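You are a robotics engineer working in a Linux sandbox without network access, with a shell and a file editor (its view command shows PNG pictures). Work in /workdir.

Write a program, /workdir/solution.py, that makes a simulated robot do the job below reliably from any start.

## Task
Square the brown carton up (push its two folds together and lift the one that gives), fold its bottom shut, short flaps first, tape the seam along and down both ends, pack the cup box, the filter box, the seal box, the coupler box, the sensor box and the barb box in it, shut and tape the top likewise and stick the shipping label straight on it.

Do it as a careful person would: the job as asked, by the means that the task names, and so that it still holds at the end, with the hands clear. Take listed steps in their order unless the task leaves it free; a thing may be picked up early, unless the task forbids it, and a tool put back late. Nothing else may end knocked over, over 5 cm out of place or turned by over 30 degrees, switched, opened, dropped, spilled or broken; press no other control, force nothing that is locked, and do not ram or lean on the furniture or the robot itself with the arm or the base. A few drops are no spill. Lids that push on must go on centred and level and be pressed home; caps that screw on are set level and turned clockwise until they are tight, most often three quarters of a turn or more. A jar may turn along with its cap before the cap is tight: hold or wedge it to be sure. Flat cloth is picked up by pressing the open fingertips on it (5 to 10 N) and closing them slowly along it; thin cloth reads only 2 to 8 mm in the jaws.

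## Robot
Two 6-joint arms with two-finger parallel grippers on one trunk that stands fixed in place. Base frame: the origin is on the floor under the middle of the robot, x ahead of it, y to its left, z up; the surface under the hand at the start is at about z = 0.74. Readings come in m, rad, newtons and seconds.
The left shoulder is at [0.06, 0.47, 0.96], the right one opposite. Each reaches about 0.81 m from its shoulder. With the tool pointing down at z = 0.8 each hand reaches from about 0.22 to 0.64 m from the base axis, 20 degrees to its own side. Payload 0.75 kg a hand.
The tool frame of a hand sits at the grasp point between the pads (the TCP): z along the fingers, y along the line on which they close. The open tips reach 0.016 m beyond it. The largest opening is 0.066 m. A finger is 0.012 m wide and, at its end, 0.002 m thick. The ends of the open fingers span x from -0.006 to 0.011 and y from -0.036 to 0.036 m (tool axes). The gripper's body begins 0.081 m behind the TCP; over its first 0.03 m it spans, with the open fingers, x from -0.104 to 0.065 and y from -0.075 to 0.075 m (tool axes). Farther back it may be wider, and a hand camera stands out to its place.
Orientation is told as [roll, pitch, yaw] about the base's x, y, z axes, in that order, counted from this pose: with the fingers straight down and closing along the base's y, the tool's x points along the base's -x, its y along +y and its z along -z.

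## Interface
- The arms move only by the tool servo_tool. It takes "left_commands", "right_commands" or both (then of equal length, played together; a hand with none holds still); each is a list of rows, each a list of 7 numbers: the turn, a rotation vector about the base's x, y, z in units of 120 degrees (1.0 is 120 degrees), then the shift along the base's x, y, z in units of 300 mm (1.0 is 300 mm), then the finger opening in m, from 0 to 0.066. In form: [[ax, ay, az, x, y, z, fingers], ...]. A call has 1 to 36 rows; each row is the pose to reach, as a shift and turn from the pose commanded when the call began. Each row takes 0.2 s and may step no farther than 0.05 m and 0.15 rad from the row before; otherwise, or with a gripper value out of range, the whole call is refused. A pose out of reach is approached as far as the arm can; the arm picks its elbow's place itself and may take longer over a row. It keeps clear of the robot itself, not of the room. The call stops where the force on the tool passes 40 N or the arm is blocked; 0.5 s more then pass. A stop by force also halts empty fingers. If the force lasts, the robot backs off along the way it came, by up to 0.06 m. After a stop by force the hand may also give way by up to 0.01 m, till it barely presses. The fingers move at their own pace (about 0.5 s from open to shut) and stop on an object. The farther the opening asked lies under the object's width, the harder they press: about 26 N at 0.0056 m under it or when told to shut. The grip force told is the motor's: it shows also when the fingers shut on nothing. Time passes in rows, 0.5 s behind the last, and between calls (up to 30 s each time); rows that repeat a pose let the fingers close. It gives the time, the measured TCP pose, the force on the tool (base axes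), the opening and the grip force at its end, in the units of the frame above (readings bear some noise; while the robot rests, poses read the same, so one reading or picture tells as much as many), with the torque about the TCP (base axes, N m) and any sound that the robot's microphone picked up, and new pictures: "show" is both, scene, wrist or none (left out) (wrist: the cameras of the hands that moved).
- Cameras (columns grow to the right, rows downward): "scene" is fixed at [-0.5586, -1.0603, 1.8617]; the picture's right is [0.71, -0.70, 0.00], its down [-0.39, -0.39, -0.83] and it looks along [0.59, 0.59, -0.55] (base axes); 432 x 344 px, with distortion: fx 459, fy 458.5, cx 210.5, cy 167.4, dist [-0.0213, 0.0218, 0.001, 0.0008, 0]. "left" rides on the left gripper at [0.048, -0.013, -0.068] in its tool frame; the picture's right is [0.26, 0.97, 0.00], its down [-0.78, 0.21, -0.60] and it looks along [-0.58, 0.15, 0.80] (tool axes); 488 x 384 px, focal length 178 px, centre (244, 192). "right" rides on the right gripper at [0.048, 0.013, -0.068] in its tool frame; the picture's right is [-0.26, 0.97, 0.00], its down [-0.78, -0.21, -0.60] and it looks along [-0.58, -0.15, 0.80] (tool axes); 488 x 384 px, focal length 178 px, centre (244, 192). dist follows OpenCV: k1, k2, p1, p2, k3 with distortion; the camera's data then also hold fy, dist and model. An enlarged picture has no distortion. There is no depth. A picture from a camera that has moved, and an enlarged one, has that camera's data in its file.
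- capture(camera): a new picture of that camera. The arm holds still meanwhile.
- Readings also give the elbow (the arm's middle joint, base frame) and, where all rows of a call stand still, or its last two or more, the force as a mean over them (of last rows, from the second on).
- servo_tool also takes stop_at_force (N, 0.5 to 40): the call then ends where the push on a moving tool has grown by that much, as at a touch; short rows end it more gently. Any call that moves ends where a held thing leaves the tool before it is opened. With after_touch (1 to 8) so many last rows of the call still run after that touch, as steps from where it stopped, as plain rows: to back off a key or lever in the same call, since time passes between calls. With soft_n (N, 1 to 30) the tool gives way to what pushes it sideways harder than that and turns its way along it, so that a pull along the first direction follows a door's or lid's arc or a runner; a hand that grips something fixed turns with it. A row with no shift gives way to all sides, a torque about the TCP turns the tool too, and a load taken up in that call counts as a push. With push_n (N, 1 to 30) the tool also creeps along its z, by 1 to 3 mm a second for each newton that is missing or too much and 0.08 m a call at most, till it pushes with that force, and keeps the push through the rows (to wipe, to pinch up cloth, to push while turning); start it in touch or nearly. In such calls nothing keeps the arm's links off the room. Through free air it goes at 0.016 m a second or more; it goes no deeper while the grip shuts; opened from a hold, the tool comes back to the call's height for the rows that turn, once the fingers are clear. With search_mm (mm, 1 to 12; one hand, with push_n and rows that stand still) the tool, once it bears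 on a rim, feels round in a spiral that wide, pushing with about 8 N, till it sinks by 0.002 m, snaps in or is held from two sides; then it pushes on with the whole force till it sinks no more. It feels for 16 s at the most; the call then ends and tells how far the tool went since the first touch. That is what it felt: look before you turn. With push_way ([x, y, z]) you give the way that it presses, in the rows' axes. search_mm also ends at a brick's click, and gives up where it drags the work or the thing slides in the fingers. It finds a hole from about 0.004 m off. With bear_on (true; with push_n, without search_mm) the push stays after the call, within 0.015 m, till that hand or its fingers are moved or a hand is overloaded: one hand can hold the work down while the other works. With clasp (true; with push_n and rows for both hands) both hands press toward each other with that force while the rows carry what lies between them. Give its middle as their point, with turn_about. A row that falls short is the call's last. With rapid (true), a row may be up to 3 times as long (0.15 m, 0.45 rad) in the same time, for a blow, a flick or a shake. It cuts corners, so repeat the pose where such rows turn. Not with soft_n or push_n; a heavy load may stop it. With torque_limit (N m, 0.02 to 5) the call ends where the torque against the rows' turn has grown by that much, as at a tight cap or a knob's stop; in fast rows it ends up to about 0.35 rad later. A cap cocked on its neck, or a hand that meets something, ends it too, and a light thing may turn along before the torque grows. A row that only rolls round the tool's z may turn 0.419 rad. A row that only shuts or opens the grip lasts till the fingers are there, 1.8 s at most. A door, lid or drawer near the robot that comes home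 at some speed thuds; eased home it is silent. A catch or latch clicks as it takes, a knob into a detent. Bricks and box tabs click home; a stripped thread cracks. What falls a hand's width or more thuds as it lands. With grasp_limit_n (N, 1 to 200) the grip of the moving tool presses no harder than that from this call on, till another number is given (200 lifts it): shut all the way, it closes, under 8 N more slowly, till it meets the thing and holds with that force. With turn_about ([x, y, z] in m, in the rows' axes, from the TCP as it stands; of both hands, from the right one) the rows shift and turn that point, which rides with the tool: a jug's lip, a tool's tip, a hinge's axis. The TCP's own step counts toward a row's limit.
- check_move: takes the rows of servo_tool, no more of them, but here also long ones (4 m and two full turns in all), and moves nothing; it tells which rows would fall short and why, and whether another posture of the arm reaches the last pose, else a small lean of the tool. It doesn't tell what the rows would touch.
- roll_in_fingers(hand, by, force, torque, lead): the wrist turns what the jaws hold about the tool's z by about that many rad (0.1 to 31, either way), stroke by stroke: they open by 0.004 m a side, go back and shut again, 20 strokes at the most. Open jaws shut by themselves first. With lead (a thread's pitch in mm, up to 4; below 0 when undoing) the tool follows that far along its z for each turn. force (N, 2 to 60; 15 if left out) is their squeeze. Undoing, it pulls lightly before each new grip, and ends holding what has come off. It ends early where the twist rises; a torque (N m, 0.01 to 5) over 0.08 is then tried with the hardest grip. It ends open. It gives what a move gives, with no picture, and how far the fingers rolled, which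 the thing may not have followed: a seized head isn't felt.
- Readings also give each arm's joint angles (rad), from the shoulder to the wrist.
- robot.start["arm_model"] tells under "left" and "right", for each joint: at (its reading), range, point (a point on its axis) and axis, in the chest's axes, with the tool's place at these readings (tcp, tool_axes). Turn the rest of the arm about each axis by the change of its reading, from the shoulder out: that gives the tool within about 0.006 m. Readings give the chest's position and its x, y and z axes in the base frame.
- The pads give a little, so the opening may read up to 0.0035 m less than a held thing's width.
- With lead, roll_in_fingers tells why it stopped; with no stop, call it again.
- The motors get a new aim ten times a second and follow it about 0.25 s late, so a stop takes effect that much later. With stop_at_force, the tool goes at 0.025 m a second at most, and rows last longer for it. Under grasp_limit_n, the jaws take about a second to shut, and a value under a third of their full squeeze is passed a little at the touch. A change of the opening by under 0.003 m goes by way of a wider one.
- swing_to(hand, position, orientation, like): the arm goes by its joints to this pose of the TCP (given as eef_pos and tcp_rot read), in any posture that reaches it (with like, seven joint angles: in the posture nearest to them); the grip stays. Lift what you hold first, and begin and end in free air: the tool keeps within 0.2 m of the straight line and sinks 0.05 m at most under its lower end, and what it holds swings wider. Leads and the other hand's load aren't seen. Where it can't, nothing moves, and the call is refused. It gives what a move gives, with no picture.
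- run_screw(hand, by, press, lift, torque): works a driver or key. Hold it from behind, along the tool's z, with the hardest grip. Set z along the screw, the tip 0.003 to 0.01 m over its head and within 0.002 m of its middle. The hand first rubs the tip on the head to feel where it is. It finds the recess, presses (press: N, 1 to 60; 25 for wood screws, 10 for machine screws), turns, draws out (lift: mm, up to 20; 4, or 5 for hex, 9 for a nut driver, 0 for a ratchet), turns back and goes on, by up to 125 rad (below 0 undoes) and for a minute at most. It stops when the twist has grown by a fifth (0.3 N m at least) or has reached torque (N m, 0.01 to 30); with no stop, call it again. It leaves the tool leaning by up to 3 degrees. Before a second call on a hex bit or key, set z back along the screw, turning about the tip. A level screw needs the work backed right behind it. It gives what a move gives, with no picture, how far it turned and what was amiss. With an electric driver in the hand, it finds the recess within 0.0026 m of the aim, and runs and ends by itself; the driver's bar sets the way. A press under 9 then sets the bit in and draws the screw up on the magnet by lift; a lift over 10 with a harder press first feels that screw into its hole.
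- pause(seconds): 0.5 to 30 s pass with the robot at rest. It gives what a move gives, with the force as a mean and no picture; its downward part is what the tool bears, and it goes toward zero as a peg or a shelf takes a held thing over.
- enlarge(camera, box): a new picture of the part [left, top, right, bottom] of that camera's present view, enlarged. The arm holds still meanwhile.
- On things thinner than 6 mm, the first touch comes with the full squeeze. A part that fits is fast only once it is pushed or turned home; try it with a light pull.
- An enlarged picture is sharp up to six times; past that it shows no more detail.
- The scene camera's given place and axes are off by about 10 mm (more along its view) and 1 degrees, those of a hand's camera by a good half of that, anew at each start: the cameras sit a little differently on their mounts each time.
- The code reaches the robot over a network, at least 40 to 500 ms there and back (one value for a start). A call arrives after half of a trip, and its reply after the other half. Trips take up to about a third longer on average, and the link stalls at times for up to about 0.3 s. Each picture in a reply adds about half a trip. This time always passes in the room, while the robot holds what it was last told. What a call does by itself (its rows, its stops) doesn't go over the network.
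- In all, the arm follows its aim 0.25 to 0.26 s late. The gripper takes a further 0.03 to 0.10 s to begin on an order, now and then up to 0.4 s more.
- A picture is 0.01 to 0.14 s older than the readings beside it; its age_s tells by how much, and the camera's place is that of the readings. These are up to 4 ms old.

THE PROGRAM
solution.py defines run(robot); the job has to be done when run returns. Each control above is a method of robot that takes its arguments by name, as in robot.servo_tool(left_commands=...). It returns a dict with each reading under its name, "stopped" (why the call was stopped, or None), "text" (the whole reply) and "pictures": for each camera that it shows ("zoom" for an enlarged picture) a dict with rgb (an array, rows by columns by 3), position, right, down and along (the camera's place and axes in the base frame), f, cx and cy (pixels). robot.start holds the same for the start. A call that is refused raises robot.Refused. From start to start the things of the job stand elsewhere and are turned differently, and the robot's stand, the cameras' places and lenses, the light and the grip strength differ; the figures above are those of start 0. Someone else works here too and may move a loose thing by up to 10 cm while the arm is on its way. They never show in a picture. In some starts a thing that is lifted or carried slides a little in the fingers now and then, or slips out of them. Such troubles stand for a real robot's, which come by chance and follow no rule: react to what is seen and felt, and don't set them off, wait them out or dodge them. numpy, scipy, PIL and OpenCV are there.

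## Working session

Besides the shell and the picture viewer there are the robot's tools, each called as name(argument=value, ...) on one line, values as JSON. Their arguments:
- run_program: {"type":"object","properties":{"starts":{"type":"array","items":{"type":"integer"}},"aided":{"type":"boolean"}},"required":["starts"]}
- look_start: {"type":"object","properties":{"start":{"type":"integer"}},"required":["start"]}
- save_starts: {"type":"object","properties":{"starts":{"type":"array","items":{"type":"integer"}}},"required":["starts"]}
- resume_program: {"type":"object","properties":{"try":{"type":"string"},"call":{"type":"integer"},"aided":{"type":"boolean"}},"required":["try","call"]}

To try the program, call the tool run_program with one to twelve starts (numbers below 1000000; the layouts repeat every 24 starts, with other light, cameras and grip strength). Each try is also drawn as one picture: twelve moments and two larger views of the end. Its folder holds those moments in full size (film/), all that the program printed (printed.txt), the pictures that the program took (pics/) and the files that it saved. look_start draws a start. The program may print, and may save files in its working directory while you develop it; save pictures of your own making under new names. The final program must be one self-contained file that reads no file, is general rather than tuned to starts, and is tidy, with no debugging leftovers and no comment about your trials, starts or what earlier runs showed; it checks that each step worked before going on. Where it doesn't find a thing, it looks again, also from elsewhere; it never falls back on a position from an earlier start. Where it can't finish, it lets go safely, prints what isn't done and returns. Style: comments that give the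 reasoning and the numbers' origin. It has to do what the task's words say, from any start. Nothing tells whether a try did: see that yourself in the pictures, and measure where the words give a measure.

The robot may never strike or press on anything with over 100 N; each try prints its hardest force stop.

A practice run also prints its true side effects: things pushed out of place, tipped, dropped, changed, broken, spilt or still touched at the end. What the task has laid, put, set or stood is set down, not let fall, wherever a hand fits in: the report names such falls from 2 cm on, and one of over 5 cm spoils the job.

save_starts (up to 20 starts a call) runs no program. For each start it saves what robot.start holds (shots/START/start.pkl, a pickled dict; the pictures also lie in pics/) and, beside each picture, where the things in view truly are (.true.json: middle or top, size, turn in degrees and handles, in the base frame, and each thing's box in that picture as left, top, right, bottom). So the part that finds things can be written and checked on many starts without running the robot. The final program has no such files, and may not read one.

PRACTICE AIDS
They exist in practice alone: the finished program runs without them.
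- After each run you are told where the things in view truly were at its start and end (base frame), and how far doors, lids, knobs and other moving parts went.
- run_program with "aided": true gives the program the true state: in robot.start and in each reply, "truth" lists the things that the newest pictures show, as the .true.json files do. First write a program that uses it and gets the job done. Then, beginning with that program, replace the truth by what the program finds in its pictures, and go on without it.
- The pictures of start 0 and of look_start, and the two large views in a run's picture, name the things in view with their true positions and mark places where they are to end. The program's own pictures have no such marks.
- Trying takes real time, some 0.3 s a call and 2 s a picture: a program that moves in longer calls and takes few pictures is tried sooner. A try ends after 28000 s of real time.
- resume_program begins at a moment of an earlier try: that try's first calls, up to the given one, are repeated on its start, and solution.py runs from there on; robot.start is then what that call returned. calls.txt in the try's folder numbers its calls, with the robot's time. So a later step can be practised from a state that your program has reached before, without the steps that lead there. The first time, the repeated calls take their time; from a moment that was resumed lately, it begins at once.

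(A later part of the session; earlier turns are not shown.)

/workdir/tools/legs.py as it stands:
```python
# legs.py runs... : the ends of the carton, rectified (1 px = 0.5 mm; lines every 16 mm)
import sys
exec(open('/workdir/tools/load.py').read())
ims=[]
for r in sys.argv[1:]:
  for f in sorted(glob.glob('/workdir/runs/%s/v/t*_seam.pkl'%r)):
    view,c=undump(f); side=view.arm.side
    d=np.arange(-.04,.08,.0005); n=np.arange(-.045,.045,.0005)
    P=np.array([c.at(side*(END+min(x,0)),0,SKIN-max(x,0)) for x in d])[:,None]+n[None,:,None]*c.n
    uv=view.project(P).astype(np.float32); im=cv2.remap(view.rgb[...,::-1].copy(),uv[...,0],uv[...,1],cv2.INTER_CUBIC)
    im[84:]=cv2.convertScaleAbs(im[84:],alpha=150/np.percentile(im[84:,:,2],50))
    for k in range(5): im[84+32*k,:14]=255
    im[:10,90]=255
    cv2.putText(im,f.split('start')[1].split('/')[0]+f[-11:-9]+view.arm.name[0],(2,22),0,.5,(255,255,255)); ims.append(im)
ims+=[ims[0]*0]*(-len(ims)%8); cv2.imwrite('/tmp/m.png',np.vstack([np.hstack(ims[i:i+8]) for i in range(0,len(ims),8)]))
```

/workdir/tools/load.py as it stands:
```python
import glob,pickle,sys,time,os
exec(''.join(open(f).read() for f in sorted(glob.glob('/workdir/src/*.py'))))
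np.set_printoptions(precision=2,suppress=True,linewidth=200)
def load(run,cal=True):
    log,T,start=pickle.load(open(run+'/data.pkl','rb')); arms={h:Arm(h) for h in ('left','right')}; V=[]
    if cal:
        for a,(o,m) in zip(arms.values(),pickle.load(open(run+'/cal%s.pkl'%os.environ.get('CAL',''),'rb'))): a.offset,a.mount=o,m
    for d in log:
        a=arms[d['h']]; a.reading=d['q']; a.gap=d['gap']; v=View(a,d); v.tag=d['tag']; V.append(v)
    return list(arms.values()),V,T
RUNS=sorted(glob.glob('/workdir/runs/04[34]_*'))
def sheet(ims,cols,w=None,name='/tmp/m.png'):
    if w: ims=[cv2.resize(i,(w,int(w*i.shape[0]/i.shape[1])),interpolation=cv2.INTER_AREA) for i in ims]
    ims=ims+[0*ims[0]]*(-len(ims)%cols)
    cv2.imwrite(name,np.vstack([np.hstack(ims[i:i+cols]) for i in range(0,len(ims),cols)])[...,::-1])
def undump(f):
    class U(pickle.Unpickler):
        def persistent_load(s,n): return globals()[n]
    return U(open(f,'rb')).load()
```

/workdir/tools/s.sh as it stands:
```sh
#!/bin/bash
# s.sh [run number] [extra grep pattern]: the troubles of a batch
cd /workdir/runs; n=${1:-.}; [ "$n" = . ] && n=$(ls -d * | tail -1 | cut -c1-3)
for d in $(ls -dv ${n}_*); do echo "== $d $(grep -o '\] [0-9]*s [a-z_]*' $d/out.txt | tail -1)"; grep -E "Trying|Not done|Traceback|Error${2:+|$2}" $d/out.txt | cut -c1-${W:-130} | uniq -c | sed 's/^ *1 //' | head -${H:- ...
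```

run_program(starts=[25,27,29,32,58,39,40,41,42,45,46,71], aided=true)

```text
start 25: the program ran to its end; ended at 1434 s after 577 calls; force stops 0; side effects: none; picture: runs/100_start25/film.png
truly, at the start (base frame, m): brown carton middle [0.431, 0.071, 0.742], turned -75.0 degrees; cup box middle [0.641, 0.419, 0.765], turned 121.0 degrees; brown carton inside top [0.39, 0.06, 0.823], turned -75.0 degrees; filter box middle [0.596, 0.504, 0.765], turned 114.0 degrees; seal box middle [0.571, 0.382, 0.765], turned 116.0 degrees; coupler box middle [0.526, 0.467, 0.765], turned 123.0 degrees; sensor box middle [0.5, 0.344, 0.765], turned 122.0 degrees; barb box middle [0.455, 0.429, 0.765], turned 115.0 degrees; shipping label middle [0.461, -0.448, 0.815], turned -116.0 degrees; brown carton front bottom flap middle [0.345, 0.049, 0.742], turned to 0.0 degrees (shut 90.0, open 0.0); brown carton left bottom flap middle [0.341, 0.079, 0.748], turned to 0.0 degrees (shut 90.0, open 0.0); brown carton back bottom flap middle [0.385, -0.106, 0.751], turned to 0.0 degrees (shut 90.0, open 0.0); brown carton left wall middle [0.424, 0.1, 0.748], turned to 2.0 degrees (shut 90.0, open 0.0); brown carton right bottom flap middle [0.397, -0.134, 0.745], turned to -0.0 degrees (shut 90.0, open 0.0); brown carton back wall middle [0.471, -0.084, 0.751], turned to 178.0 degrees (shut 90.0, open 0.0); brown carton left top flap middle [0.506, 0.121, 0.748], turned to 0.0 degrees (shut 90.0, open 0.0)
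truly, at the end (base frame, m): brown carton middle [0.436, 0.061, 0.79], turned -37.0 degrees; shipping label middle [0.371, -0.032, 0.84], turned -124.0 degrees; label feeder middle [0.484, -0.459, 0.777], turned -116.0 degrees; red tape gun middle [0.423, -0.278, 0.769], turned -6.0 degrees; parts board middle [0.555, 0.428, 0.744], turned 118.0 degrees
truly, parts that move: brown carton front bottom flap turns from 90 (shut) to 0 (open) degrees: 0 at the start, 0 to 90.3 on the way, 90 at the end; brown carton left bottom flap turns from 90 (shut) to 0 (open) degrees: 0 at the start, -2.5 to 93.7 on the way, 89.7 at the end; brown carton back bottom flap turns from 90 (shut) to 0 (open) degrees: 0 at the start, -2.7 to 90.3 on the way, 90 at the end; brown carton left wall turns from 90 (shut) to 0 (open) degrees: 2 at the start, 2 to 121.9 on the way, 88.4 at the end; brown carton right bottom flap turns from 90 (shut) to 0 (open) degrees: -0 at the start, -2.2 to 97 on the way, 89.7 at the end; brown carton back wall turns from 90 (shut) to 0 (open) degrees: 178 at the start, 45 to 178 on the way, 91.6 at the end; brown carton left top flap turns from 90 (shut) to 0 (open) degrees: 0 at the start, -57.4 to 94.8 on the way, 89.8 at the end; brown carton front top flap turns from 90 (shut) to 0 (open) degrees: 0 at the start, -88.4 to 90.3 on the way, 89.9 at the end

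start 27: the program ran to its end; ended at 1302 s after 539 calls; force stops 0; side effects: none; picture: runs/100_start27/film.png
truly, at the start (base frame, m): brown carton middle [0.459, 0.098, 0.742], turned -87.0 degrees; cup box middle [0.478, 0.458, 0.765], turned -41.0 degrees; brown carton inside top [0.417, 0.096, 0.823], turned -87.0 degrees; filter box middle [0.548, 0.391, 0.765], turned -48.0 degrees; seal box middle [0.534, 0.515, 0.765], turned -46.0 degrees; coupler box middle [0.603, 0.449, 0.765], turned -39.0 degrees; sensor box middle [0.589, 0.573, 0.765], turned -40.0 degrees; barb box middle [0.659, 0.506, 0.765], turned -47.0 degrees; shipping label middle [0.418, -0.452, 0.815], turned -88.0 degrees; brown carton back bottom flap middle [0.379, -0.066, 0.751], turned to 0.0 degrees (shut 90.0, open 0.0); brown carton front bottom flap middle [0.371, 0.093, 0.742], turned to 0.0 degrees (shut 90.0, open 0.0); brown carton left bottom flap middle [0.373, 0.124, 0.748], turned to 0.0 degrees (shut 90.0, open 0.0); brown carton back wall middle [0.468, -0.062, 0.751], turned to 178.0 degrees (shut 90.0, open 0.0); brown carton left wall middle [0.458, 0.128, 0.748], turned to 2.0 degrees (shut 90.0, open 0.0); brown carton back top flap middle [0.556, -0.057, 0.751], turned to 0.0 degrees (shut 90.0, open 0.0); brown carton front top flap middle [0.548, 0.103, 0.742], turned to 0.0 degrees (shut 90.0, open 0.0)
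truly, at the end (base frame, m): brown carton middle [0.446, 0.072, 0.79], turned -37.0 degrees; shipping label middle [0.383, -0.021, 0.84], turned -126.0 degrees; label feeder middle [0.443, -0.451, 0.777], turned -88.0 degrees; red tape gun middle [0.441, -0.264, 0.769], turned 4.0 degrees; parts board middle [0.563, 0.476, 0.744], turned -44.0 degrees
truly, parts that move: brown carton back bottom flap turns from 90 (shut) to 0 (open) degrees: 0 at the start, -2.6 to 90.3 on the way, 90 at the end; brown carton front bottom flap turns from 90 (shut) to 0 (open) degrees: 0 at the start, -0.4 to 90.3 on the way, 90 at the end; brown carton left bottom flap turns from 90 (shut) to 0 (open) degrees: 0 at the start, -0.5 to 94.2 on the way, 89.7 at the end; brown carton back wall turns from 90 (shut) to 0 (open) degrees: 178 at the start, 45 to 178 on the way, 91.5 at the end; brown carton left wall turns from 90 (shut) to 0 (open) degrees: 2 at the start, 2 to 115.6 on the way, 88.5 at the end; brown carton back top flap turns from 90 (shut) to 0 (open) degrees: 0 at the start, -84.6 to 90.3 on the way, 90.1 at the end; brown carton front top flap turns from 90 (shut) to 0 (open) degrees: 0 at the start, -85.1 to 90.3 on the way, 89.9 at the end; brown carton left top flap turns from 90 (shut) to 0 (open) degrees: 0 at the start, -57.8 to 94.3 on the way, 89.8 at the end

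start 29: the program ran to its end; ended at 1313 s after 552 calls; force stops 0; side effects: none; picture: runs/100_start29/film.png
truly, at the start (base frame, m): brown carton middle [0.48, 0.001, 0.742], turned -78.0 degrees; cup box middle [0.47, 0.356, 0.765], turned -111.0 degrees; brown carton inside top [0.439, -0.008, 0.823], turned -78.0 degrees; filter box middle [0.431, 0.268, 0.765], turned -118.0 degrees; seal box middle [0.543, 0.324, 0.765], turned -116.0 degrees; coupler box middle [0.504, 0.236, 0.765], turned -109.0 degrees; sensor box middle [0.616, 0.291, 0.765], turned -110.0 degrees; barb box middle [0.577, 0.203, 0.765], turned -117.0 degrees; shipping label middle [0.511, -0.578, 0.815], turned -77.0 degrees; brown carton left bottom flap middle [0.391, 0.013, 0.748], turned to 0.0 degrees (shut 90.0, open 0.0); brown carton front bottom flap middle [0.394, -0.018, 0.742], turned to 0.0 degrees (shut 90.0, open 0.0); brown carton back bottom flap middle [0.428, -0.174, 0.751], turned to 0.0 degrees (shut 90.0, open 0.0); parts board middle [0.516, 0.283, 0.744], turned -114.0 degrees; brown carton left wall middle [0.474, 0.031, 0.748], turned to 2.0 degrees (shut 90.0, open 0.0); brown carton back wall middle [0.515, -0.155, 0.751], turned to 178.0 degrees (shut 90.0, open 0.0); brown carton left top flap middle [0.557, 0.049, 0.748], turned to 0.0 degrees (shut 90.0, open 0.0)
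truly, at the end (base frame, m): brown carton middle [0.516, 0.003, 0.79], turned -43.0 degrees; shipping label middle [0.44, -0.081, 0.84], turned -133.0 degrees; label feeder middle [0.536, -0.572, 0.777], turned -77.0 degrees; red tape gun middle [0.561, -0.412, 0.769], turned -4.0 degrees; parts board middle [0.516, 0.283, 0.744], turned -114.0 degrees
truly, parts that move: brown carton left bottom flap turns from 90 (shut) to 0 (open) degrees: 0 at the start, -5 to 93.1 on the way, 89.7 at the end; brown carton front bottom flap turns from 90 (shut) to 0 (open) degrees: 0 at the start, -0.1 to 90.3 on the way, 90 at the end; brown carton back bottom flap turns from 90 (shut) to 0 (open) degrees: 0 at the start, -2.3 to 90.3 on the way, 90 at the end; brown carton left wall turns from 90 (shut) to 0 (open) degrees: 2 at the start, 2 to 116.1 on the way, 88.6 at the end; brown carton back wall turns from 90 (shut) to 0 (open) degrees: 178 at the start, 45 to 178 on the way, 91.4 at the end; brown carton left top flap turns from 90 (shut) to 0 (open) degrees: 0 at the start, -61.2 to 95.9 on the way, 89.8 at the end; brown carton back top flap turns from 90 (shut) to 0 (open) degrees: 0 at the start, -85.3 to 90.3 on the way, 90.1 at the end; brown carton right top flap turns from 90 (shut) to 0 (open) degrees: -0 at the start, -60.2 to 96.8 on the way, 89.8 at the end

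start 32: the program ran to its end; ended at 1292 s after 549 calls; force stops 0; side effects: none; picture: runs/100_start32/film.png
truly, at the start (base frame, m): brown carton middle [0.408, 0.163, 0.742], turned -92.0 degrees; cup box middle [0.467, 0.557, 0.765], turned -133.0 degrees; filter box middle [0.398, 0.491, 0.765], turned -140.0 degrees; seal box middle [0.522, 0.499, 0.765], turned -138.0 degrees; coupler box middle [0.453, 0.433, 0.765], turned -131.0 degrees; sensor box middle [0.577, 0.441, 0.765], turned -132.0 degrees; barb box middle [0.508, 0.375, 0.765], turned -139.0 degrees; shipping label middle [0.432, -0.377, 0.815], turned -62.0 degrees; brown carton back bottom flap middle [0.314, 0.006, 0.751], turned to 0.0 degrees (shut 90.0, open 0.0); brown carton back wall middle [0.403, 0.004, 0.751], turned to 178.0 degrees (shut 90.0, open 0.0); brown carton front bottom flap middle [0.32, 0.166, 0.742], turned to 0.0 degrees (shut 90.0, open 0.0); brown carton left bottom flap middle [0.325, 0.196, 0.748], turned to 0.0 degrees (shut 90.0, open 0.0); brown carton left wall middle [0.409, 0.193, 0.748], turned to 2.0 degrees (shut 90.0, open 0.0); parts board middle [0.482, 0.472, 0.744], turned -136.0 degrees; brown carton back top flap middle [0.492, 0.001, 0.751], turned to 0.0 degrees (shut 90.0, open 0.0); brown carton front top flap middle [0.497, 0.16, 0.742], turned to 0.0 degrees (shut 90.0, open 0.0)
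truly, at the end (base frame, m): brown carton middle [0.435, 0.117, 0.79], turned -33.0 degrees; shipping label middle [0.378, 0.02, 0.84], turned -122.0 degrees; label feeder middle [0.455, -0.365, 0.777], turned -62.0 degrees; parts board middle [0.482, 0.472, 0.744], turned -136.0 degrees; brown carton left top flap middle [0.333, 0.086, 0.834], turned to 89.9 degrees (shut 90.0, open 0.0); red tape gun middle [0.454, -0.185, 0.769], turned 6.0 degrees
truly, parts that move: brown carton back bottom flap turns from 90 (shut) to 0 (open) degrees: 0 at the start, -4.8 to 90.3 on the way, 90 at the end; brown carton back wall turns from 90 (shut) to 0 (open) degrees: 178 at the start, 45 to 178 on the way, 91.5 at the end; brown carton front bottom flap turns from 90 (shut) to 0 (open) degrees: 0 at the start, 0 to 90.3 on the way, 90 at the end; brown carton left bottom flap turns from 90 (shut) to 0 (open) degrees: 0 at the start, -5.3 to 91.2 on the way, 89.7 at the end; brown carton left wall turns from 90 (shut) to 0 (open) degrees: 2 at the start, 2 to 125.6 on the way, 88.5 at the end; brown carton back top flap turns from 90 (shut) to 0 (open) degrees: 0 at the start, -87 to 90.3 on the way, 90.2 at the end; brown carton front top flap turns from 90 (shut) to 0 (open) degrees: 0 at the start, -91 to 90.3 on the way, 89.9 at the end; brown carton left top flap turns from 90 (shut) to 0 (open) degrees: 0 at the start, -70.8 to 98.8 on the way, 89.9 at the end

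start 58: the program ran to its end; ended at 1224 s after 542 calls; force stops 0; side effects: none; picture: runs/100_start58/film.png
truly, at the start (base frame, m): brown carton middle [0.379, 0.09, 0.742], turned -90.0 degrees; cup box middle [0.592, 0.485, 0.765], turned -171.0 degrees; brown carton inside top [0.336, 0.09, 0.823], turned -90.0 degrees; filter box middle [0.497, 0.474, 0.765], turned -178.0 degrees; seal box middle [0.601, 0.405, 0.765], turned -176.0 degrees; coupler box middle [0.505, 0.395, 0.765], turned -169.0 degrees; sensor box middle [0.609, 0.326, 0.765], turned -170.0 degrees; barb box middle [0.514, 0.315, 0.765], turned -177.0 degrees; shipping label middle [0.422, -0.43, 0.815], turned -90.0 degrees; parts board middle [0.552, 0.408, 0.744], turned -174.0 degrees; brown carton back bottom flap middle [0.29, -0.07, 0.751], turned to 0.0 degrees (shut 90.0, open 0.0); brown carton back wall middle [0.378, -0.07, 0.751], turned to 178.0 degrees (shut 90.0, open 0.0); brown carton right bottom flap middle [0.294, -0.1, 0.745], turned to -0.0 degrees (shut 90.0, open 0.0); brown carton front bottom flap middle [0.29, 0.09, 0.742], turned to 0.0 degrees (shut 90.0, open 0.0); brown carton left bottom flap middle [0.294, 0.12, 0.748], turned to 0.0 degrees (shut 90.0, open 0.0); brown carton right wall middle [0.378, -0.1, 0.745], turned to 2.0 degrees (shut 90.0, open 0.0)
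truly, at the end (base frame, m): brown carton middle [0.443, 0.07, 0.79], turned -36.0 degrees; shipping label middle [0.38, -0.023, 0.84], turned -125.0 degrees; label feeder middle [0.448, -0.43, 0.777], turned -90.0 degrees; red tape gun middle [0.411, -0.297, 0.769], turned 7.0 degrees; parts board middle [0.552, 0.408, 0.744], turned -174.0 degrees
truly, parts that move: brown carton back bottom flap turns from 90 (shut) to 0 (open) degrees: 0 at the start, -0.2 to 90.3 on the way, 90 at the end; brown carton back wall turns from 90 (shut) to 0 (open) degrees: 178 at the start, 45 to 178 on the way, 91.5 at the end; brown carton right bottom flap turns from 90 (shut) to 0 (open) degrees: -0 at the start, -3.3 to 97.4 on the way, 89.7 at the end; brown carton front bottom flap turns from 90 (shut) to 0 (open) degrees: 0 at the start, 0 to 90.3 on the way, 90 at the end; brown carton left bottom flap turns from 90 (shut) to 0 (open) degrees: 0 at the start, -3.7 to 94.2 on the way, 89.7 at the end; brown carton right wall turns from 90 (shut) to 0 (open) degrees: 2 at the start, 2 to 135 on the way, 88.5 at the end; brown carton left wall turns from 90 (shut) to 0 (open) degrees: 2 at the start, 2 to 124.6 on the way, 88.5 at the end; brown carton right top flap turns from 90 (shut) to 0 (open) degrees: -0 at the start, -64.9 to 96.4 on the way, 89.8 at the end

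start 39: the program ran to its end; ended at 1241 s after 553 calls; force stops 0; side effects: none; picture: runs/100_start39/film.png
truly, at the start (base frame, m): brown carton middle [0.464, 0.037, 0.742], turned -85.0 degrees; cup box middle [0.561, 0.447, 0.765], turned 156.0 degrees; brown carton inside top [0.422, 0.034, 0.823], turned -85.0 degrees; filter box middle [0.475, 0.49, 0.765], turned 149.0 degrees; seal box middle [0.525, 0.375, 0.765], turned 151.0 degrees; coupler box middle [0.439, 0.418, 0.765], turned 158.0 degrees; sensor box middle [0.489, 0.304, 0.765], turned 157.0 degrees; barb box middle [0.403, 0.347, 0.765], turned 150.0 degrees; shipping label middle [0.572, -0.512, 0.815], turned -84.0 degrees; brown carton left bottom flap middle [0.377, 0.06, 0.748], turned to 0.0 degrees (shut 90.0, open 0.0); brown carton front bottom flap middle [0.376, 0.03, 0.742], turned to 0.0 degrees (shut 90.0, open 0.0); parts board middle [0.485, 0.404, 0.744], turned 153.0 degrees; brown carton back bottom flap middle [0.39, -0.13, 0.751], turned to 0.0 degrees (shut 90.0, open 0.0); brown carton left wall middle [0.462, 0.067, 0.748], turned to 2.0 degrees (shut 90.0, open 0.0); brown carton back wall middle [0.478, -0.122, 0.751], turned to 178.0 degrees (shut 90.0, open 0.0); brown carton left top flap middle [0.546, 0.075, 0.748], turned to 0.0 degrees (shut 90.0, open 0.0)
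truly, at the end (base frame, m): brown carton middle [0.468, 0.051, 0.79], turned -39.0 degrees; shipping label middle [0.4, -0.037, 0.84], turned -128.0 degrees; parts board middle [0.485, 0.404, 0.744], turned 153.0 degrees; red tape gun middle [0.537, -0.353, 0.769], turned 2.0 degrees; label feeder middle [0.598, -0.509, 0.777], turned -84.0 degrees
truly, parts that move: brown carton left bottom flap turns from 90 (shut) to 0 (open) degrees: 0 at the start, -4.5 to 95.3 on the way, 89.7 at the end; brown carton front bottom flap turns from 90 (shut) to 0 (open) degrees: 0 at the start, -0.9 to 90.3 on the way, 90 at the end; brown carton back bottom flap turns from 90 (shut) to 0 (open) degrees: 0 at the start, -3.4 to 90.3 on the way, 90 at the end; brown carton left wall turns from 90 (shut) to 0 (open) degrees: 2 at the start, 2 to 125.2 on the way, 88.5 at the end; brown carton back wall turns from 90 (shut) to 0 (open) degrees: 178 at the start, 45 to 178 on the way, 91.5 at the end; brown carton left top flap turns from 90 (shut) to 0 (open) degrees: 0 at the start, -70.9 to 97.8 on the way, 89.9 at the end; brown carton back top flap turns from 90 (shut) to 0 (open) degrees: 0 at the start, -87.4 to 90.3 on the way, 90.2 at the end; brown carton right top flap turns from 90 (shut) to 0 (open) degrees: -0 at the start, -67.9 to 98.2 on the way, 89.9 at the end

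start 40: the program ran to its end; ended at 1365 s after 552 calls; force stops 0; side effects: none; picture: runs/100_start40/film.png
truly, at the start (base frame, m): brown carton middle [0.417, 0.101, 0.742], turned -110.0 degrees; cup box middle [0.462, 0.483, 0.765], turned -83.0 degrees; brown carton inside top [0.378, 0.116, 0.823], turned -110.0 degrees; filter box middle [0.468, 0.387, 0.765], turned -90.0 degrees; seal box middle [0.542, 0.487, 0.765], turned -88.0 degrees; coupler box middle [0.548, 0.392, 0.765], turned -81.0 degrees; sensor box middle [0.622, 0.492, 0.765], turned -82.0 degrees; barb box middle [0.628, 0.396, 0.765], turned -89.0 degrees; shipping label middle [0.422, -0.43, 0.815], turned -90.0 degrees; brown carton back bottom flap middle [0.278, -0.018, 0.751], turned to 0.0 degrees (shut 90.0, open 0.0); brown carton back wall middle [0.362, -0.049, 0.751], turned to 178.0 degrees (shut 90.0, open 0.0); brown carton front bottom flap middle [0.334, 0.132, 0.742], turned to 0.0 degrees (shut 90.0, open 0.0); brown carton left bottom flap middle [0.348, 0.159, 0.748], turned to 0.0 degrees (shut 90.0, open 0.0); brown carton left wall middle [0.428, 0.129, 0.748], turned to 2.0 degrees (shut 90.0, open 0.0); brown carton back top flap middle [0.445, -0.08, 0.751], turned to 0.0 degrees (shut 90.0, open 0.0); brown carton front top flap middle [0.501, 0.07, 0.742], turned to 0.0 degrees (shut 90.0, open 0.0)
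truly, at the end (base frame, m): brown carton middle [0.449, 0.063, 0.79], turned -37.0 degrees; shipping label middle [0.384, -0.028, 0.84], turned -126.0 degrees; label feeder middle [0.448, -0.431, 0.777], turned -90.0 degrees; red tape gun middle [0.415, -0.296, 0.769], turned 4.0 degrees; parts board middle [0.537, 0.439, 0.744], turned -87.0 degrees
truly, parts that move: brown carton back bottom flap turns from 90 (shut) to 0 (open) degrees: 0 at the start, -3.5 to 90.3 on the way, 90 at the end; brown carton back wall turns from 90 (shut) to 0 (open) degrees: 178 at the start, 45 to 178 on the way, 91.6 at the end; brown carton front bottom flap turns from 90 (shut) to 0 (open) degrees: 0 at the start, 0 to 90.3 on the way, 90 at the end; brown carton left bottom flap turns from 90 (shut) to 0 (open) degrees: 0 at the start, -3.4 to 95.6 on the way, 89.7 at the end; brown carton left wall turns from 90 (shut) to 0 (open) degrees: 2 at the start, 2 to 121.4 on the way, 88.4 at the end; brown carton back top flap turns from 90 (shut) to 0 (open) degrees: 0 at the start, -85.4 to 90.3 on the way, 90.1 at the end; brown carton front top flap turns from 90 (shut) to 0 (open) degrees: 0 at the start, -89.5 to 90.3 on the way, 89.9 at the end; brown carton left top flap turns from 90 (shut) to 0 (open) degrees: 0 at the start, -70.8 to 96.1 on the way, 89.8 at the end

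start 41: the program ran to its end; ended at 1397 s after 591 calls; force stops 0; side effects: none; picture: runs/100_start41/film.png
truly, at the start (base frame, m): brown carton middle [0.463, 0.069, 0.742], turned -80.0 degrees; cup box middle [0.394, 0.388, 0.765], turned -55.0 degrees; brown carton inside top [0.422, 0.061, 0.823], turned -80.0 degrees; filter box middle [0.444, 0.306, 0.765], turned -62.0 degrees; seal box middle [0.462, 0.43, 0.765], turned -60.0 degrees; coupler box middle [0.512, 0.348, 0.765], turned -53.0 degrees; sensor box middle [0.53, 0.472, 0.765], turned -54.0 degrees; barb box middle [0.58, 0.39, 0.765], turned -61.0 degrees; shipping label middle [0.426, -0.496, 0.815], turned -83.0 degrees; brown carton front bottom flap middle [0.376, 0.053, 0.742], turned to 0.0 degrees (shut 90.0, open 0.0); brown carton left bottom flap middle [0.374, 0.083, 0.748], turned to 0.0 degrees (shut 90.0, open 0.0); brown carton back bottom flap middle [0.404, -0.104, 0.751], turned to 0.0 degrees (shut 90.0, open 0.0); parts board middle [0.48, 0.385, 0.744], turned -58.0 degrees; brown carton right bottom flap middle [0.413, -0.133, 0.745], turned to -0.0 degrees (shut 90.0, open 0.0); brown carton left wall middle [0.458, 0.098, 0.748], turned to 2.0 degrees (shut 90.0, open 0.0); brown carton back wall middle [0.491, -0.089, 0.751], turned to 178.0 degrees (shut 90.0, open 0.0)
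truly, at the end (base frame, m): brown carton middle [0.441, 0.065, 0.79], turned -35.0 degrees; shipping label middle [0.38, -0.027, 0.84], turned -124.0 degrees; label feeder middle [0.452, -0.493, 0.777], turned -84.0 degrees; parts board middle [0.48, 0.385, 0.744], turned -58.0 degrees; red tape gun middle [0.462, -0.308, 0.769], turned 6.0 degrees
truly, parts that move: brown carton front bottom flap turns from 90 (shut) to 0 (open) degrees: 0 at the start, 0 to 90.3 on the way, 90 at the end; brown carton left bottom flap turns from 90 (shut) to 0 (open) degrees: 0 at the start, -4.4 to 93.6 on the way, 89.7 at the end; brown carton back bottom flap turns from 90 (shut) to 0 (open) degrees: 0 at the start, -2.3 to 90.3 on the way, 90 at the end; brown carton right bottom flap turns from 90 (shut) to 0 (open) degrees: -0 at the start, -5.1 to 96.1 on the way, 89.7 at the end; brown carton left wall turns from 90 (shut) to 0 (open) degrees: 2 at the start, 2 to 124.6 on the way, 88.3 at the end; brown carton back wall turns from 90 (shut) to 0 (open) degrees: 178 at the start, 45 to 178 on the way, 91.7 at the end; brown carton left top flap turns from 90 (shut) to 0 (open) degrees: 0 at the start, -58.5 to 95.9 on the way, 89.8 at the end; brown carton right top flap turns from 90 (shut) to 0 (open) degrees: -0 at the start, -59.1 to 97.1 on the way, 89.8 at the end

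start 42: the program ran to its end; ended at 1294 s after 554 calls; force stops 0; side effects: none; picture: runs/100_start42/film.png
truly, at the start (base frame, m): brown carton middle [0.407, 0.079, 0.742], turned -74.0 degrees; cup box middle [0.451, 0.292, 0.765], turned 40.0 degrees; brown carton inside top [0.367, 0.068, 0.823], turned -74.0 degrees; filter box middle [0.528, 0.35, 0.765], turned 33.0 degrees; seal box middle [0.403, 0.356, 0.765], turned 35.0 degrees; coupler box middle [0.479, 0.414, 0.765], turned 42.0 degrees; sensor box middle [0.354, 0.419, 0.765], turned 41.0 degrees; barb box middle [0.431, 0.477, 0.765], turned 34.0 degrees; shipping label middle [0.4, -0.465, 0.815], turned -94.0 degrees; brown carton front bottom flap middle [0.322, 0.055, 0.742], turned to 0.0 degrees (shut 90.0, open 0.0); brown carton left bottom flap middle [0.317, 0.085, 0.748], turned to 0.0 degrees (shut 90.0, open 0.0); brown carton back bottom flap middle [0.365, -0.099, 0.751], turned to 0.0 degrees (shut 90.0, open 0.0); brown carton left wall middle [0.399, 0.108, 0.748], turned to 2.0 degrees (shut 90.0, open 0.0); brown carton back wall middle [0.451, -0.074, 0.751], turned to 178.0 degrees (shut 90.0, open 0.0); brown carton left top flap middle [0.481, 0.131, 0.748], turned to 0.0 degrees (shut 90.0, open 0.0); brown carton front top flap middle [0.493, 0.104, 0.742], turned to 0.0 degrees (shut 90.0, open 0.0)
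truly, at the end (base frame, m): brown carton middle [0.44, 0.062, 0.79], turned -36.0 degrees; shipping label middle [0.376, -0.031, 0.84], turned -124.0 degrees; label feeder middle [0.426, -0.467, 0.777], turned -94.0 degrees; red tape gun middle [0.414, -0.319, 0.769], turned 10.0 degrees; parts board middle [0.446, 0.378, 0.744], turned 37.0 degrees
truly, parts that move: brown carton front bottom flap turns from 90 (shut) to 0 (open) degrees: 0 at the start, 0 to 90.3 on the way, 90 at the end; brown carton left bottom flap turns from 90 (shut) to 0 (open) degrees: 0 at the start, -2.4 to 92.9 on the way, 89.7 at the end; brown carton back bottom flap turns from 90 (shut) to 0 (open) degrees: 0 at the start, -3 to 90.3 on the way, 90 at the end; brown carton left wall turns from 90 (shut) to 0 (open) degrees: 2 at the start, 2 to 123.2 on the way, 88.5 at the end; brown carton back wall turns from 90 (shut) to 0 (open) degrees: 178 at the start, 45 to 178 on the way, 91.5 at the end; brown carton left top flap turns from 90 (shut) to 0 (open) degrees: 0 at the start, -67.7 to 94.3 on the way, 89.7 at the end; brown carton front top flap turns from 90 (shut) to 0 (open) degrees: 0 at the start, -85.3 to 90.3 on the way, 89.9 at the end; brown carton right wall turns from 90 (shut) to 0 (open) degrees: 2 at the start, 2 to 135 on the way, 88.5 at the end

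start 45: the program ran to its end; ended at 1382 s after 564 calls; force stops 0; side effects: none; picture: runs/100_start45/film.png
truly, at the start (base frame, m): brown carton middle [0.447, 0.148, 0.742], turned -116.0 degrees; cup box middle [0.311, 0.453, 0.765], turned -90.0 degrees; brown carton inside top [0.409, 0.166, 0.823], turned -116.0 degrees; filter box middle [0.307, 0.358, 0.765], turned -97.0 degrees; seal box middle [0.391, 0.45, 0.765], turned -95.0 degrees; coupler box middle [0.387, 0.354, 0.765], turned -88.0 degrees; sensor box middle [0.471, 0.446, 0.765], turned -89.0 degrees; barb box middle [0.467, 0.35, 0.765], turned -96.0 degrees; shipping label middle [0.48, -0.507, 0.815], turned -78.0 degrees; brown carton back bottom flap middle [0.297, 0.042, 0.751], turned to 0.0 degrees (shut 90.0, open 0.0); brown carton right bottom flap middle [0.288, 0.013, 0.745], turned to -0.0 degrees (shut 90.0, open 0.0); brown carton back wall middle [0.377, 0.004, 0.751], turned to 178.0 degrees (shut 90.0, open 0.0); brown carton right wall middle [0.364, -0.024, 0.745], turned to 2.0 degrees (shut 90.0, open 0.0); parts board middle [0.381, 0.402, 0.744], turned -93.0 degrees; brown carton back top flap middle [0.458, -0.035, 0.751], turned to 0.0 degrees (shut 90.0, open 0.0); brown carton right top flap middle [0.441, -0.06, 0.745], turned to -0.0 degrees (shut 90.0, open 0.0)
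truly, at the end (base frame, m): brown carton middle [0.441, 0.069, 0.79], turned -35.0 degrees; shipping label middle [0.376, -0.024, 0.84], turned -124.0 degrees; parts board middle [0.381, 0.402, 0.744], turned -93.0 degrees; label feeder middle [0.505, -0.501, 0.777], turned -78.0 degrees; red tape gun middle [0.459, -0.317, 0.769], turned 0.0 degrees
truly, parts that move: brown carton back bottom flap turns from 90 (shut) to 0 (open) degrees: 0 at the start, -2.9 to 90.3 on the way, 90 at the end; brown carton right bottom flap turns from 90 (shut) to 0 (open) degrees: -0 at the start, -4.5 to 97 on the way, 89.7 at the end; brown carton back wall turns from 90 (shut) to 0 (open) degrees: 178 at the start, 45 to 178 on the way, 91.6 at the end; brown carton right wall turns from 90 (shut) to 0 (open) degrees: 2 at the start, 2 to 135 on the way, 88.4 at the end; brown carton back top flap turns from 90 (shut) to 0 (open) degrees: 0 at the start, -84.7 to 90.3 on the way, 90.1 at the end; brown carton right top flap turns from 90 (shut) to 0 (open) degrees: -0 at the start, -62.8 to 97.1 on the way, 89.8 at the end; brown carton left bottom flap turns from 90 (shut) to 0 (open) degrees: 0 at the start, -5.5 to 93 on the way, 89.7 at the end; brown carton front bottom flap turns from 90 (shut) to 0 (open) degrees: 0 at the start, -1 to 90.3 on the way, 90 at the end

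start 46: the program ran to its end; ended at 1381 s after 594 calls; force stops 0; side effects: none; picture: runs/100_start46/film.png
truly, at the start (base frame, m): brown carton middle [0.465, 0.13, 0.742], turned -79.0 degrees; cup box middle [0.446, 0.532, 0.765], turned -89.0 degrees; brown carton inside top [0.424, 0.123, 0.823], turned -79.0 degrees; filter box middle [0.444, 0.436, 0.765], turned -96.0 degrees; seal box middle [0.526, 0.53, 0.765], turned -94.0 degrees; coupler box middle [0.524, 0.434, 0.765], turned -87.0 degrees; sensor box middle [0.606, 0.528, 0.765], turned -88.0 degrees; barb box middle [0.604, 0.432, 0.765], turned -95.0 degrees; shipping label middle [0.559, -0.502, 0.815], turned -80.0 degrees; brown carton front bottom flap middle [0.378, 0.114, 0.742], turned to 0.0 degrees (shut 90.0, open 0.0); brown carton back bottom flap middle [0.408, -0.043, 0.751], turned to 0.0 degrees (shut 90.0, open 0.0); brown carton left bottom flap middle [0.376, 0.144, 0.748], turned to 0.0 degrees (shut 90.0, open 0.0); brown carton right bottom flap middle [0.417, -0.072, 0.745], turned to -0.0 degrees (shut 90.0, open 0.0); brown carton back wall middle [0.495, -0.027, 0.751], turned to 178.0 degrees (shut 90.0, open 0.0); brown carton left wall middle [0.46, 0.16, 0.748], turned to 2.0 degrees (shut 90.0, open 0.0); parts board middle [0.517, 0.482, 0.744], turned -92.0 degrees
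truly, at the end (base frame, m): brown carton middle [0.46, 0.046, 0.79], turned -38.0 degrees; shipping label middle [0.391, -0.043, 0.84], turned -127.0 degrees; parts board middle [0.517, 0.482, 0.744], turned -92.0 degrees; red tape gun middle [0.5, -0.312, 0.769], turned 17.0 degrees; label feeder middle [0.584, -0.498, 0.777], turned -80.0 degrees
truly, parts that move: brown carton front bottom flap turns from 90 (shut) to 0 (open) degrees: 0 at the start, 0 to 90.3 on the way, 90 at the end; brown carton back bottom flap turns from 90 (shut) to 0 (open) degrees: 0 at the start, -3.1 to 90.3 on the way, 90 at the end; brown carton left bottom flap turns from 90 (shut) to 0 (open) degrees: 0 at the start, -3.7 to 93.9 on the way, 89.7 at the end; brown carton right bottom flap turns from 90 (shut) to 0 (open) degrees: -0 at the start, -4.3 to 96.1 on the way, 89.7 at the end; brown carton back wall turns from 90 (shut) to 0 (open) degrees: 178 at the start, 45 to 178 on the way, 90.9 at the end; brown carton left wall turns from 90 (shut) to 0 (open) degrees: 2 at the start, 2 to 122.9 on the way, 89.1 at the end; brown carton left top flap turns from 90 (shut) to 0 (open) degrees: 0 at the start, -66.1 to 94.9 on the way, 89.8 at the end; brown carton right wall turns from 90 (shut) to 0 (open) degrees: 2 at the start, 2 to 135 on the way, 89.1 at the end

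start 71: the program ran to its end; ended at 1365 s after 577 calls; force stops 0; side effects: none; picture: runs/100_start71/film.png
truly, at the start (base frame, m): cup box middle [0.581, 0.357, 0.765], turned -172.0 degrees; brown carton inside top [0.486, -0.01, 0.823], turned -90.0 degrees; filter box middle [0.485, 0.349, 0.765], turned -179.0 degrees; seal box middle [0.588, 0.277, 0.765], turned -177.0 degrees; coupler box middle [0.492, 0.269, 0.765], turned -170.0 degrees; sensor box middle [0.594, 0.197, 0.765], turned -171.0 degrees; barb box middle [0.499, 0.189, 0.765], turned -178.0 degrees; shipping label middle [0.572, -0.53, 0.815], turned -90.0 degrees; parts board middle [0.539, 0.281, 0.744], turned -175.0 degrees; brown carton left bottom flap middle [0.444, 0.02, 0.748], turned to 0.0 degrees (shut 90.0, open 0.0); brown carton back bottom flap middle [0.44, -0.17, 0.751], turned to 0.0 degrees (shut 90.0, open 0.0); brown carton front bottom flap middle [0.44, -0.01, 0.742], turned to 0.0 degrees (shut 90.0, open 0.0); brown carton left wall middle [0.528, 0.02, 0.748], turned to 2.0 degrees (shut 90.0, open 0.0); brown carton back wall middle [0.528, -0.17, 0.751], turned to 178.0 degrees (shut 90.0, open 0.0); brown carton left top flap middle [0.613, 0.02, 0.748], turned to 0.0 degrees (shut 90.0, open 0.0); brown carton front top flap middle [0.617, -0.01, 0.742], turned to 0.0 degrees (shut 90.0, open 0.0)
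truly, at the end (base frame, m): brown carton middle [0.516, 0.01, 0.79], turned -44.0 degrees; shipping label middle [0.439, -0.074, 0.84], turned -133.0 degrees; red tape gun middle [0.555, -0.393, 0.769], turned 10.0 degrees; label feeder middle [0.598, -0.53, 0.777], turned -90.0 degrees
truly, parts that move: brown carton left bottom flap turns from 90 (shut) to 0 (open) degrees: 0 at the start, -2.2 to 92.1 on the way, 89.7 at the end; brown carton back bottom flap turns from 90 (shut) to 0 (open) degrees: 0 at the start, -0.2 to 90.3 on the way, 90 at the end; brown carton front bottom flap turns from 90 (shut) to 0 (open) degrees: 0 at the start, 0 to 90.3 on the way, 90 at the end; brown carton left wall turns from 90 (shut) to 0 (open) degrees: 2 at the start, 2 to 118.6 on the way, 88.8 at the end; brown carton back wall turns from 90 (shut) to 0 (open) degrees: 178 at the start, 45 to 178 on the way, 91.2 at the end; brown carton left top flap turns from 90 (shut) to 0 (open) degrees: 0 at the start, -60.3 to 93.4 on the way, 89.7 at the end; brown carton front top flap turns from 90 (shut) to 0 (open) degrees: 0 at the start, -84.7 to 90.3 on the way, 89.9 at the end; brown carton back top flap turns from 90 (shut) to 0 (open) degrees: 0 at the start, -84.2 to 90.3 on the way, 90 at the end
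```

```bash
cd /workdir; H=14 tools/s.sh . 'stopped|out of reach|^   label'
```

```text
== 100_start25 ] 1428s stick_label
Trying to pack the filter box: the filter box is not in the hand.
   label 0 -30 1.7 q0.95
== 100_start27 ] 1297s stick_label
   label -3 -31 0.4 q0.96
== 100_start29 ] 1308s stick_label
Trying to pack the filter box: the filter box is not in the hand.
   label -0 -32 0.1 q0.95
== 100_start32 ] 1286s stick_label
   label -3 -31 -0.3 q0.96
== 100_start39 ] 1236s stick_label
Trying to pack the seal box: the seal box is not in the hand.
   label -1 -32 0.3 q0.95
== 100_start40 ] 1360s stick_label
Trying to pack the barb box: the barb box is not in the hand.
   label -1 -32 0.4 q0.97
== 100_start41 ] 1391s stick_label
Trying to pack the filter box: the filter box is not in the hand.
   label -2 -29 0.6 q0.97
== 100_start42 ] 1289s stick_label
Trying to pack the filter box: the filter box is not in the hand.
   label -1 -32 0.9 q0.89
== 100_start45 ] 1376s stick_label
  [378] thud; stopped in row 8 (left hand): the held thing left the tool; the commanded pose is now the measured one
Trying to pack the barb box: the box slipped out.
   label -0 -31 1.0 q0.97
== 100_start46 ] 1376s stick_label
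Trying to pack the filter box: the filter box is not in the hand.
   label 1 -30 0.4 q0.96
== 100_start58 ] 1219s stick_label
   label -2 -32 0.4 q0.96
== 100_start71 ] 1360s stick_label
  [176] stopped in row 18 (right hand): the held thing left the tool; the commanded pose is now the measured one
Trying to pick up the tape gun: the tape gun slipped out.
Trying to pick up the tape gun: the flaps are not down.
Trying to pack the coupler box: the coupler box is not in the hand.
   label -2 -33 -0.2 q0.96
```

```bash
cd /workdir; sed -n '/\[16[0-9]\].*hold_seam/,/check_tape/p' runs/100_start71/out.txt | cut -c1-210; for s in 41 46; do grep -h '<' runs/100_start$s/out.txt | cut -c1-200; done; python3 tools/legs.py '100_*'
```

```text
[168] 344s hold_seam C 405 -108 869 y-41 t90 b[shut] t[-0 - - -]
  [176] stopped in row 18 (right hand): the held thing left the tool; the commanded pose is now the measured one
!! take_gun: the tape gun slipped out
Trying to pick up the tape gun: the tape gun slipped out.
!! take_gun: the flaps are not down
Trying to pick up the tape gun: the flaps are not down.
[209] 459s take_gun C 406 -110 869 y-41 t90 b[89 - 81 78] GUN 1 21 d2 p-1
   seat 5 3 d0.5 p0.0 true 1 21 d1.9 p-0.3 q0.82
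 r r r <8 p-11> r r r r <2 p0> r r r rr r <3 p-0> r r r r r <7 p12> snap[256] 564s run_tape C 406 -110 869 y-40 t90 b[shut] GUN 1 13 d1 p13
   seat 7 -5 d-3.5 p2.0 true 2 18 d0.1 p-0.8 q0.81
[271] 609s return_gun C 406 -109 869 y-40 t90 t[- - - -0]
 tint18  tint14 [278] 622s check_tape t[-0 - - -]
 r r r <4 p-0> r r r rr <2 p0> rr rr rr rrr r <2 p-0> r r r <7 p0> snap[266] 572s run_tape C 342 -75 869 y-31 t90 GUN -6 6 d5 p4
 r snapr r r <2 p-11> r r r r <-3 p0> rr r r r rrr r <-2 p-0> r r rsnapr <1 p11> snap[528] 1201s run_tape C 438 60 790 y-36 t90 GUN -4 7 d5 p12
 r r r <4 p-0> r r r r <6 p0> rr r r rrr r <7 p-0> r r r <7 p0> snap[270] 561s run_tape C 365 -88 869 y-35 t90 GUN -6 -0 d1 p2
 r snapr r <-1 p-8> r    [503] roll:675 r 16 -18 -7 dq0.03 g22
 <0 p8> r    [507] run_tape:727 r 7 4 13 dq0.02 g22
 r r rr r <-1 p-0> r r <-3 p9> r snap[531] 1189s run_tape C 459 44 790 y-37 t90 GUN 2 3 d2 p7
```

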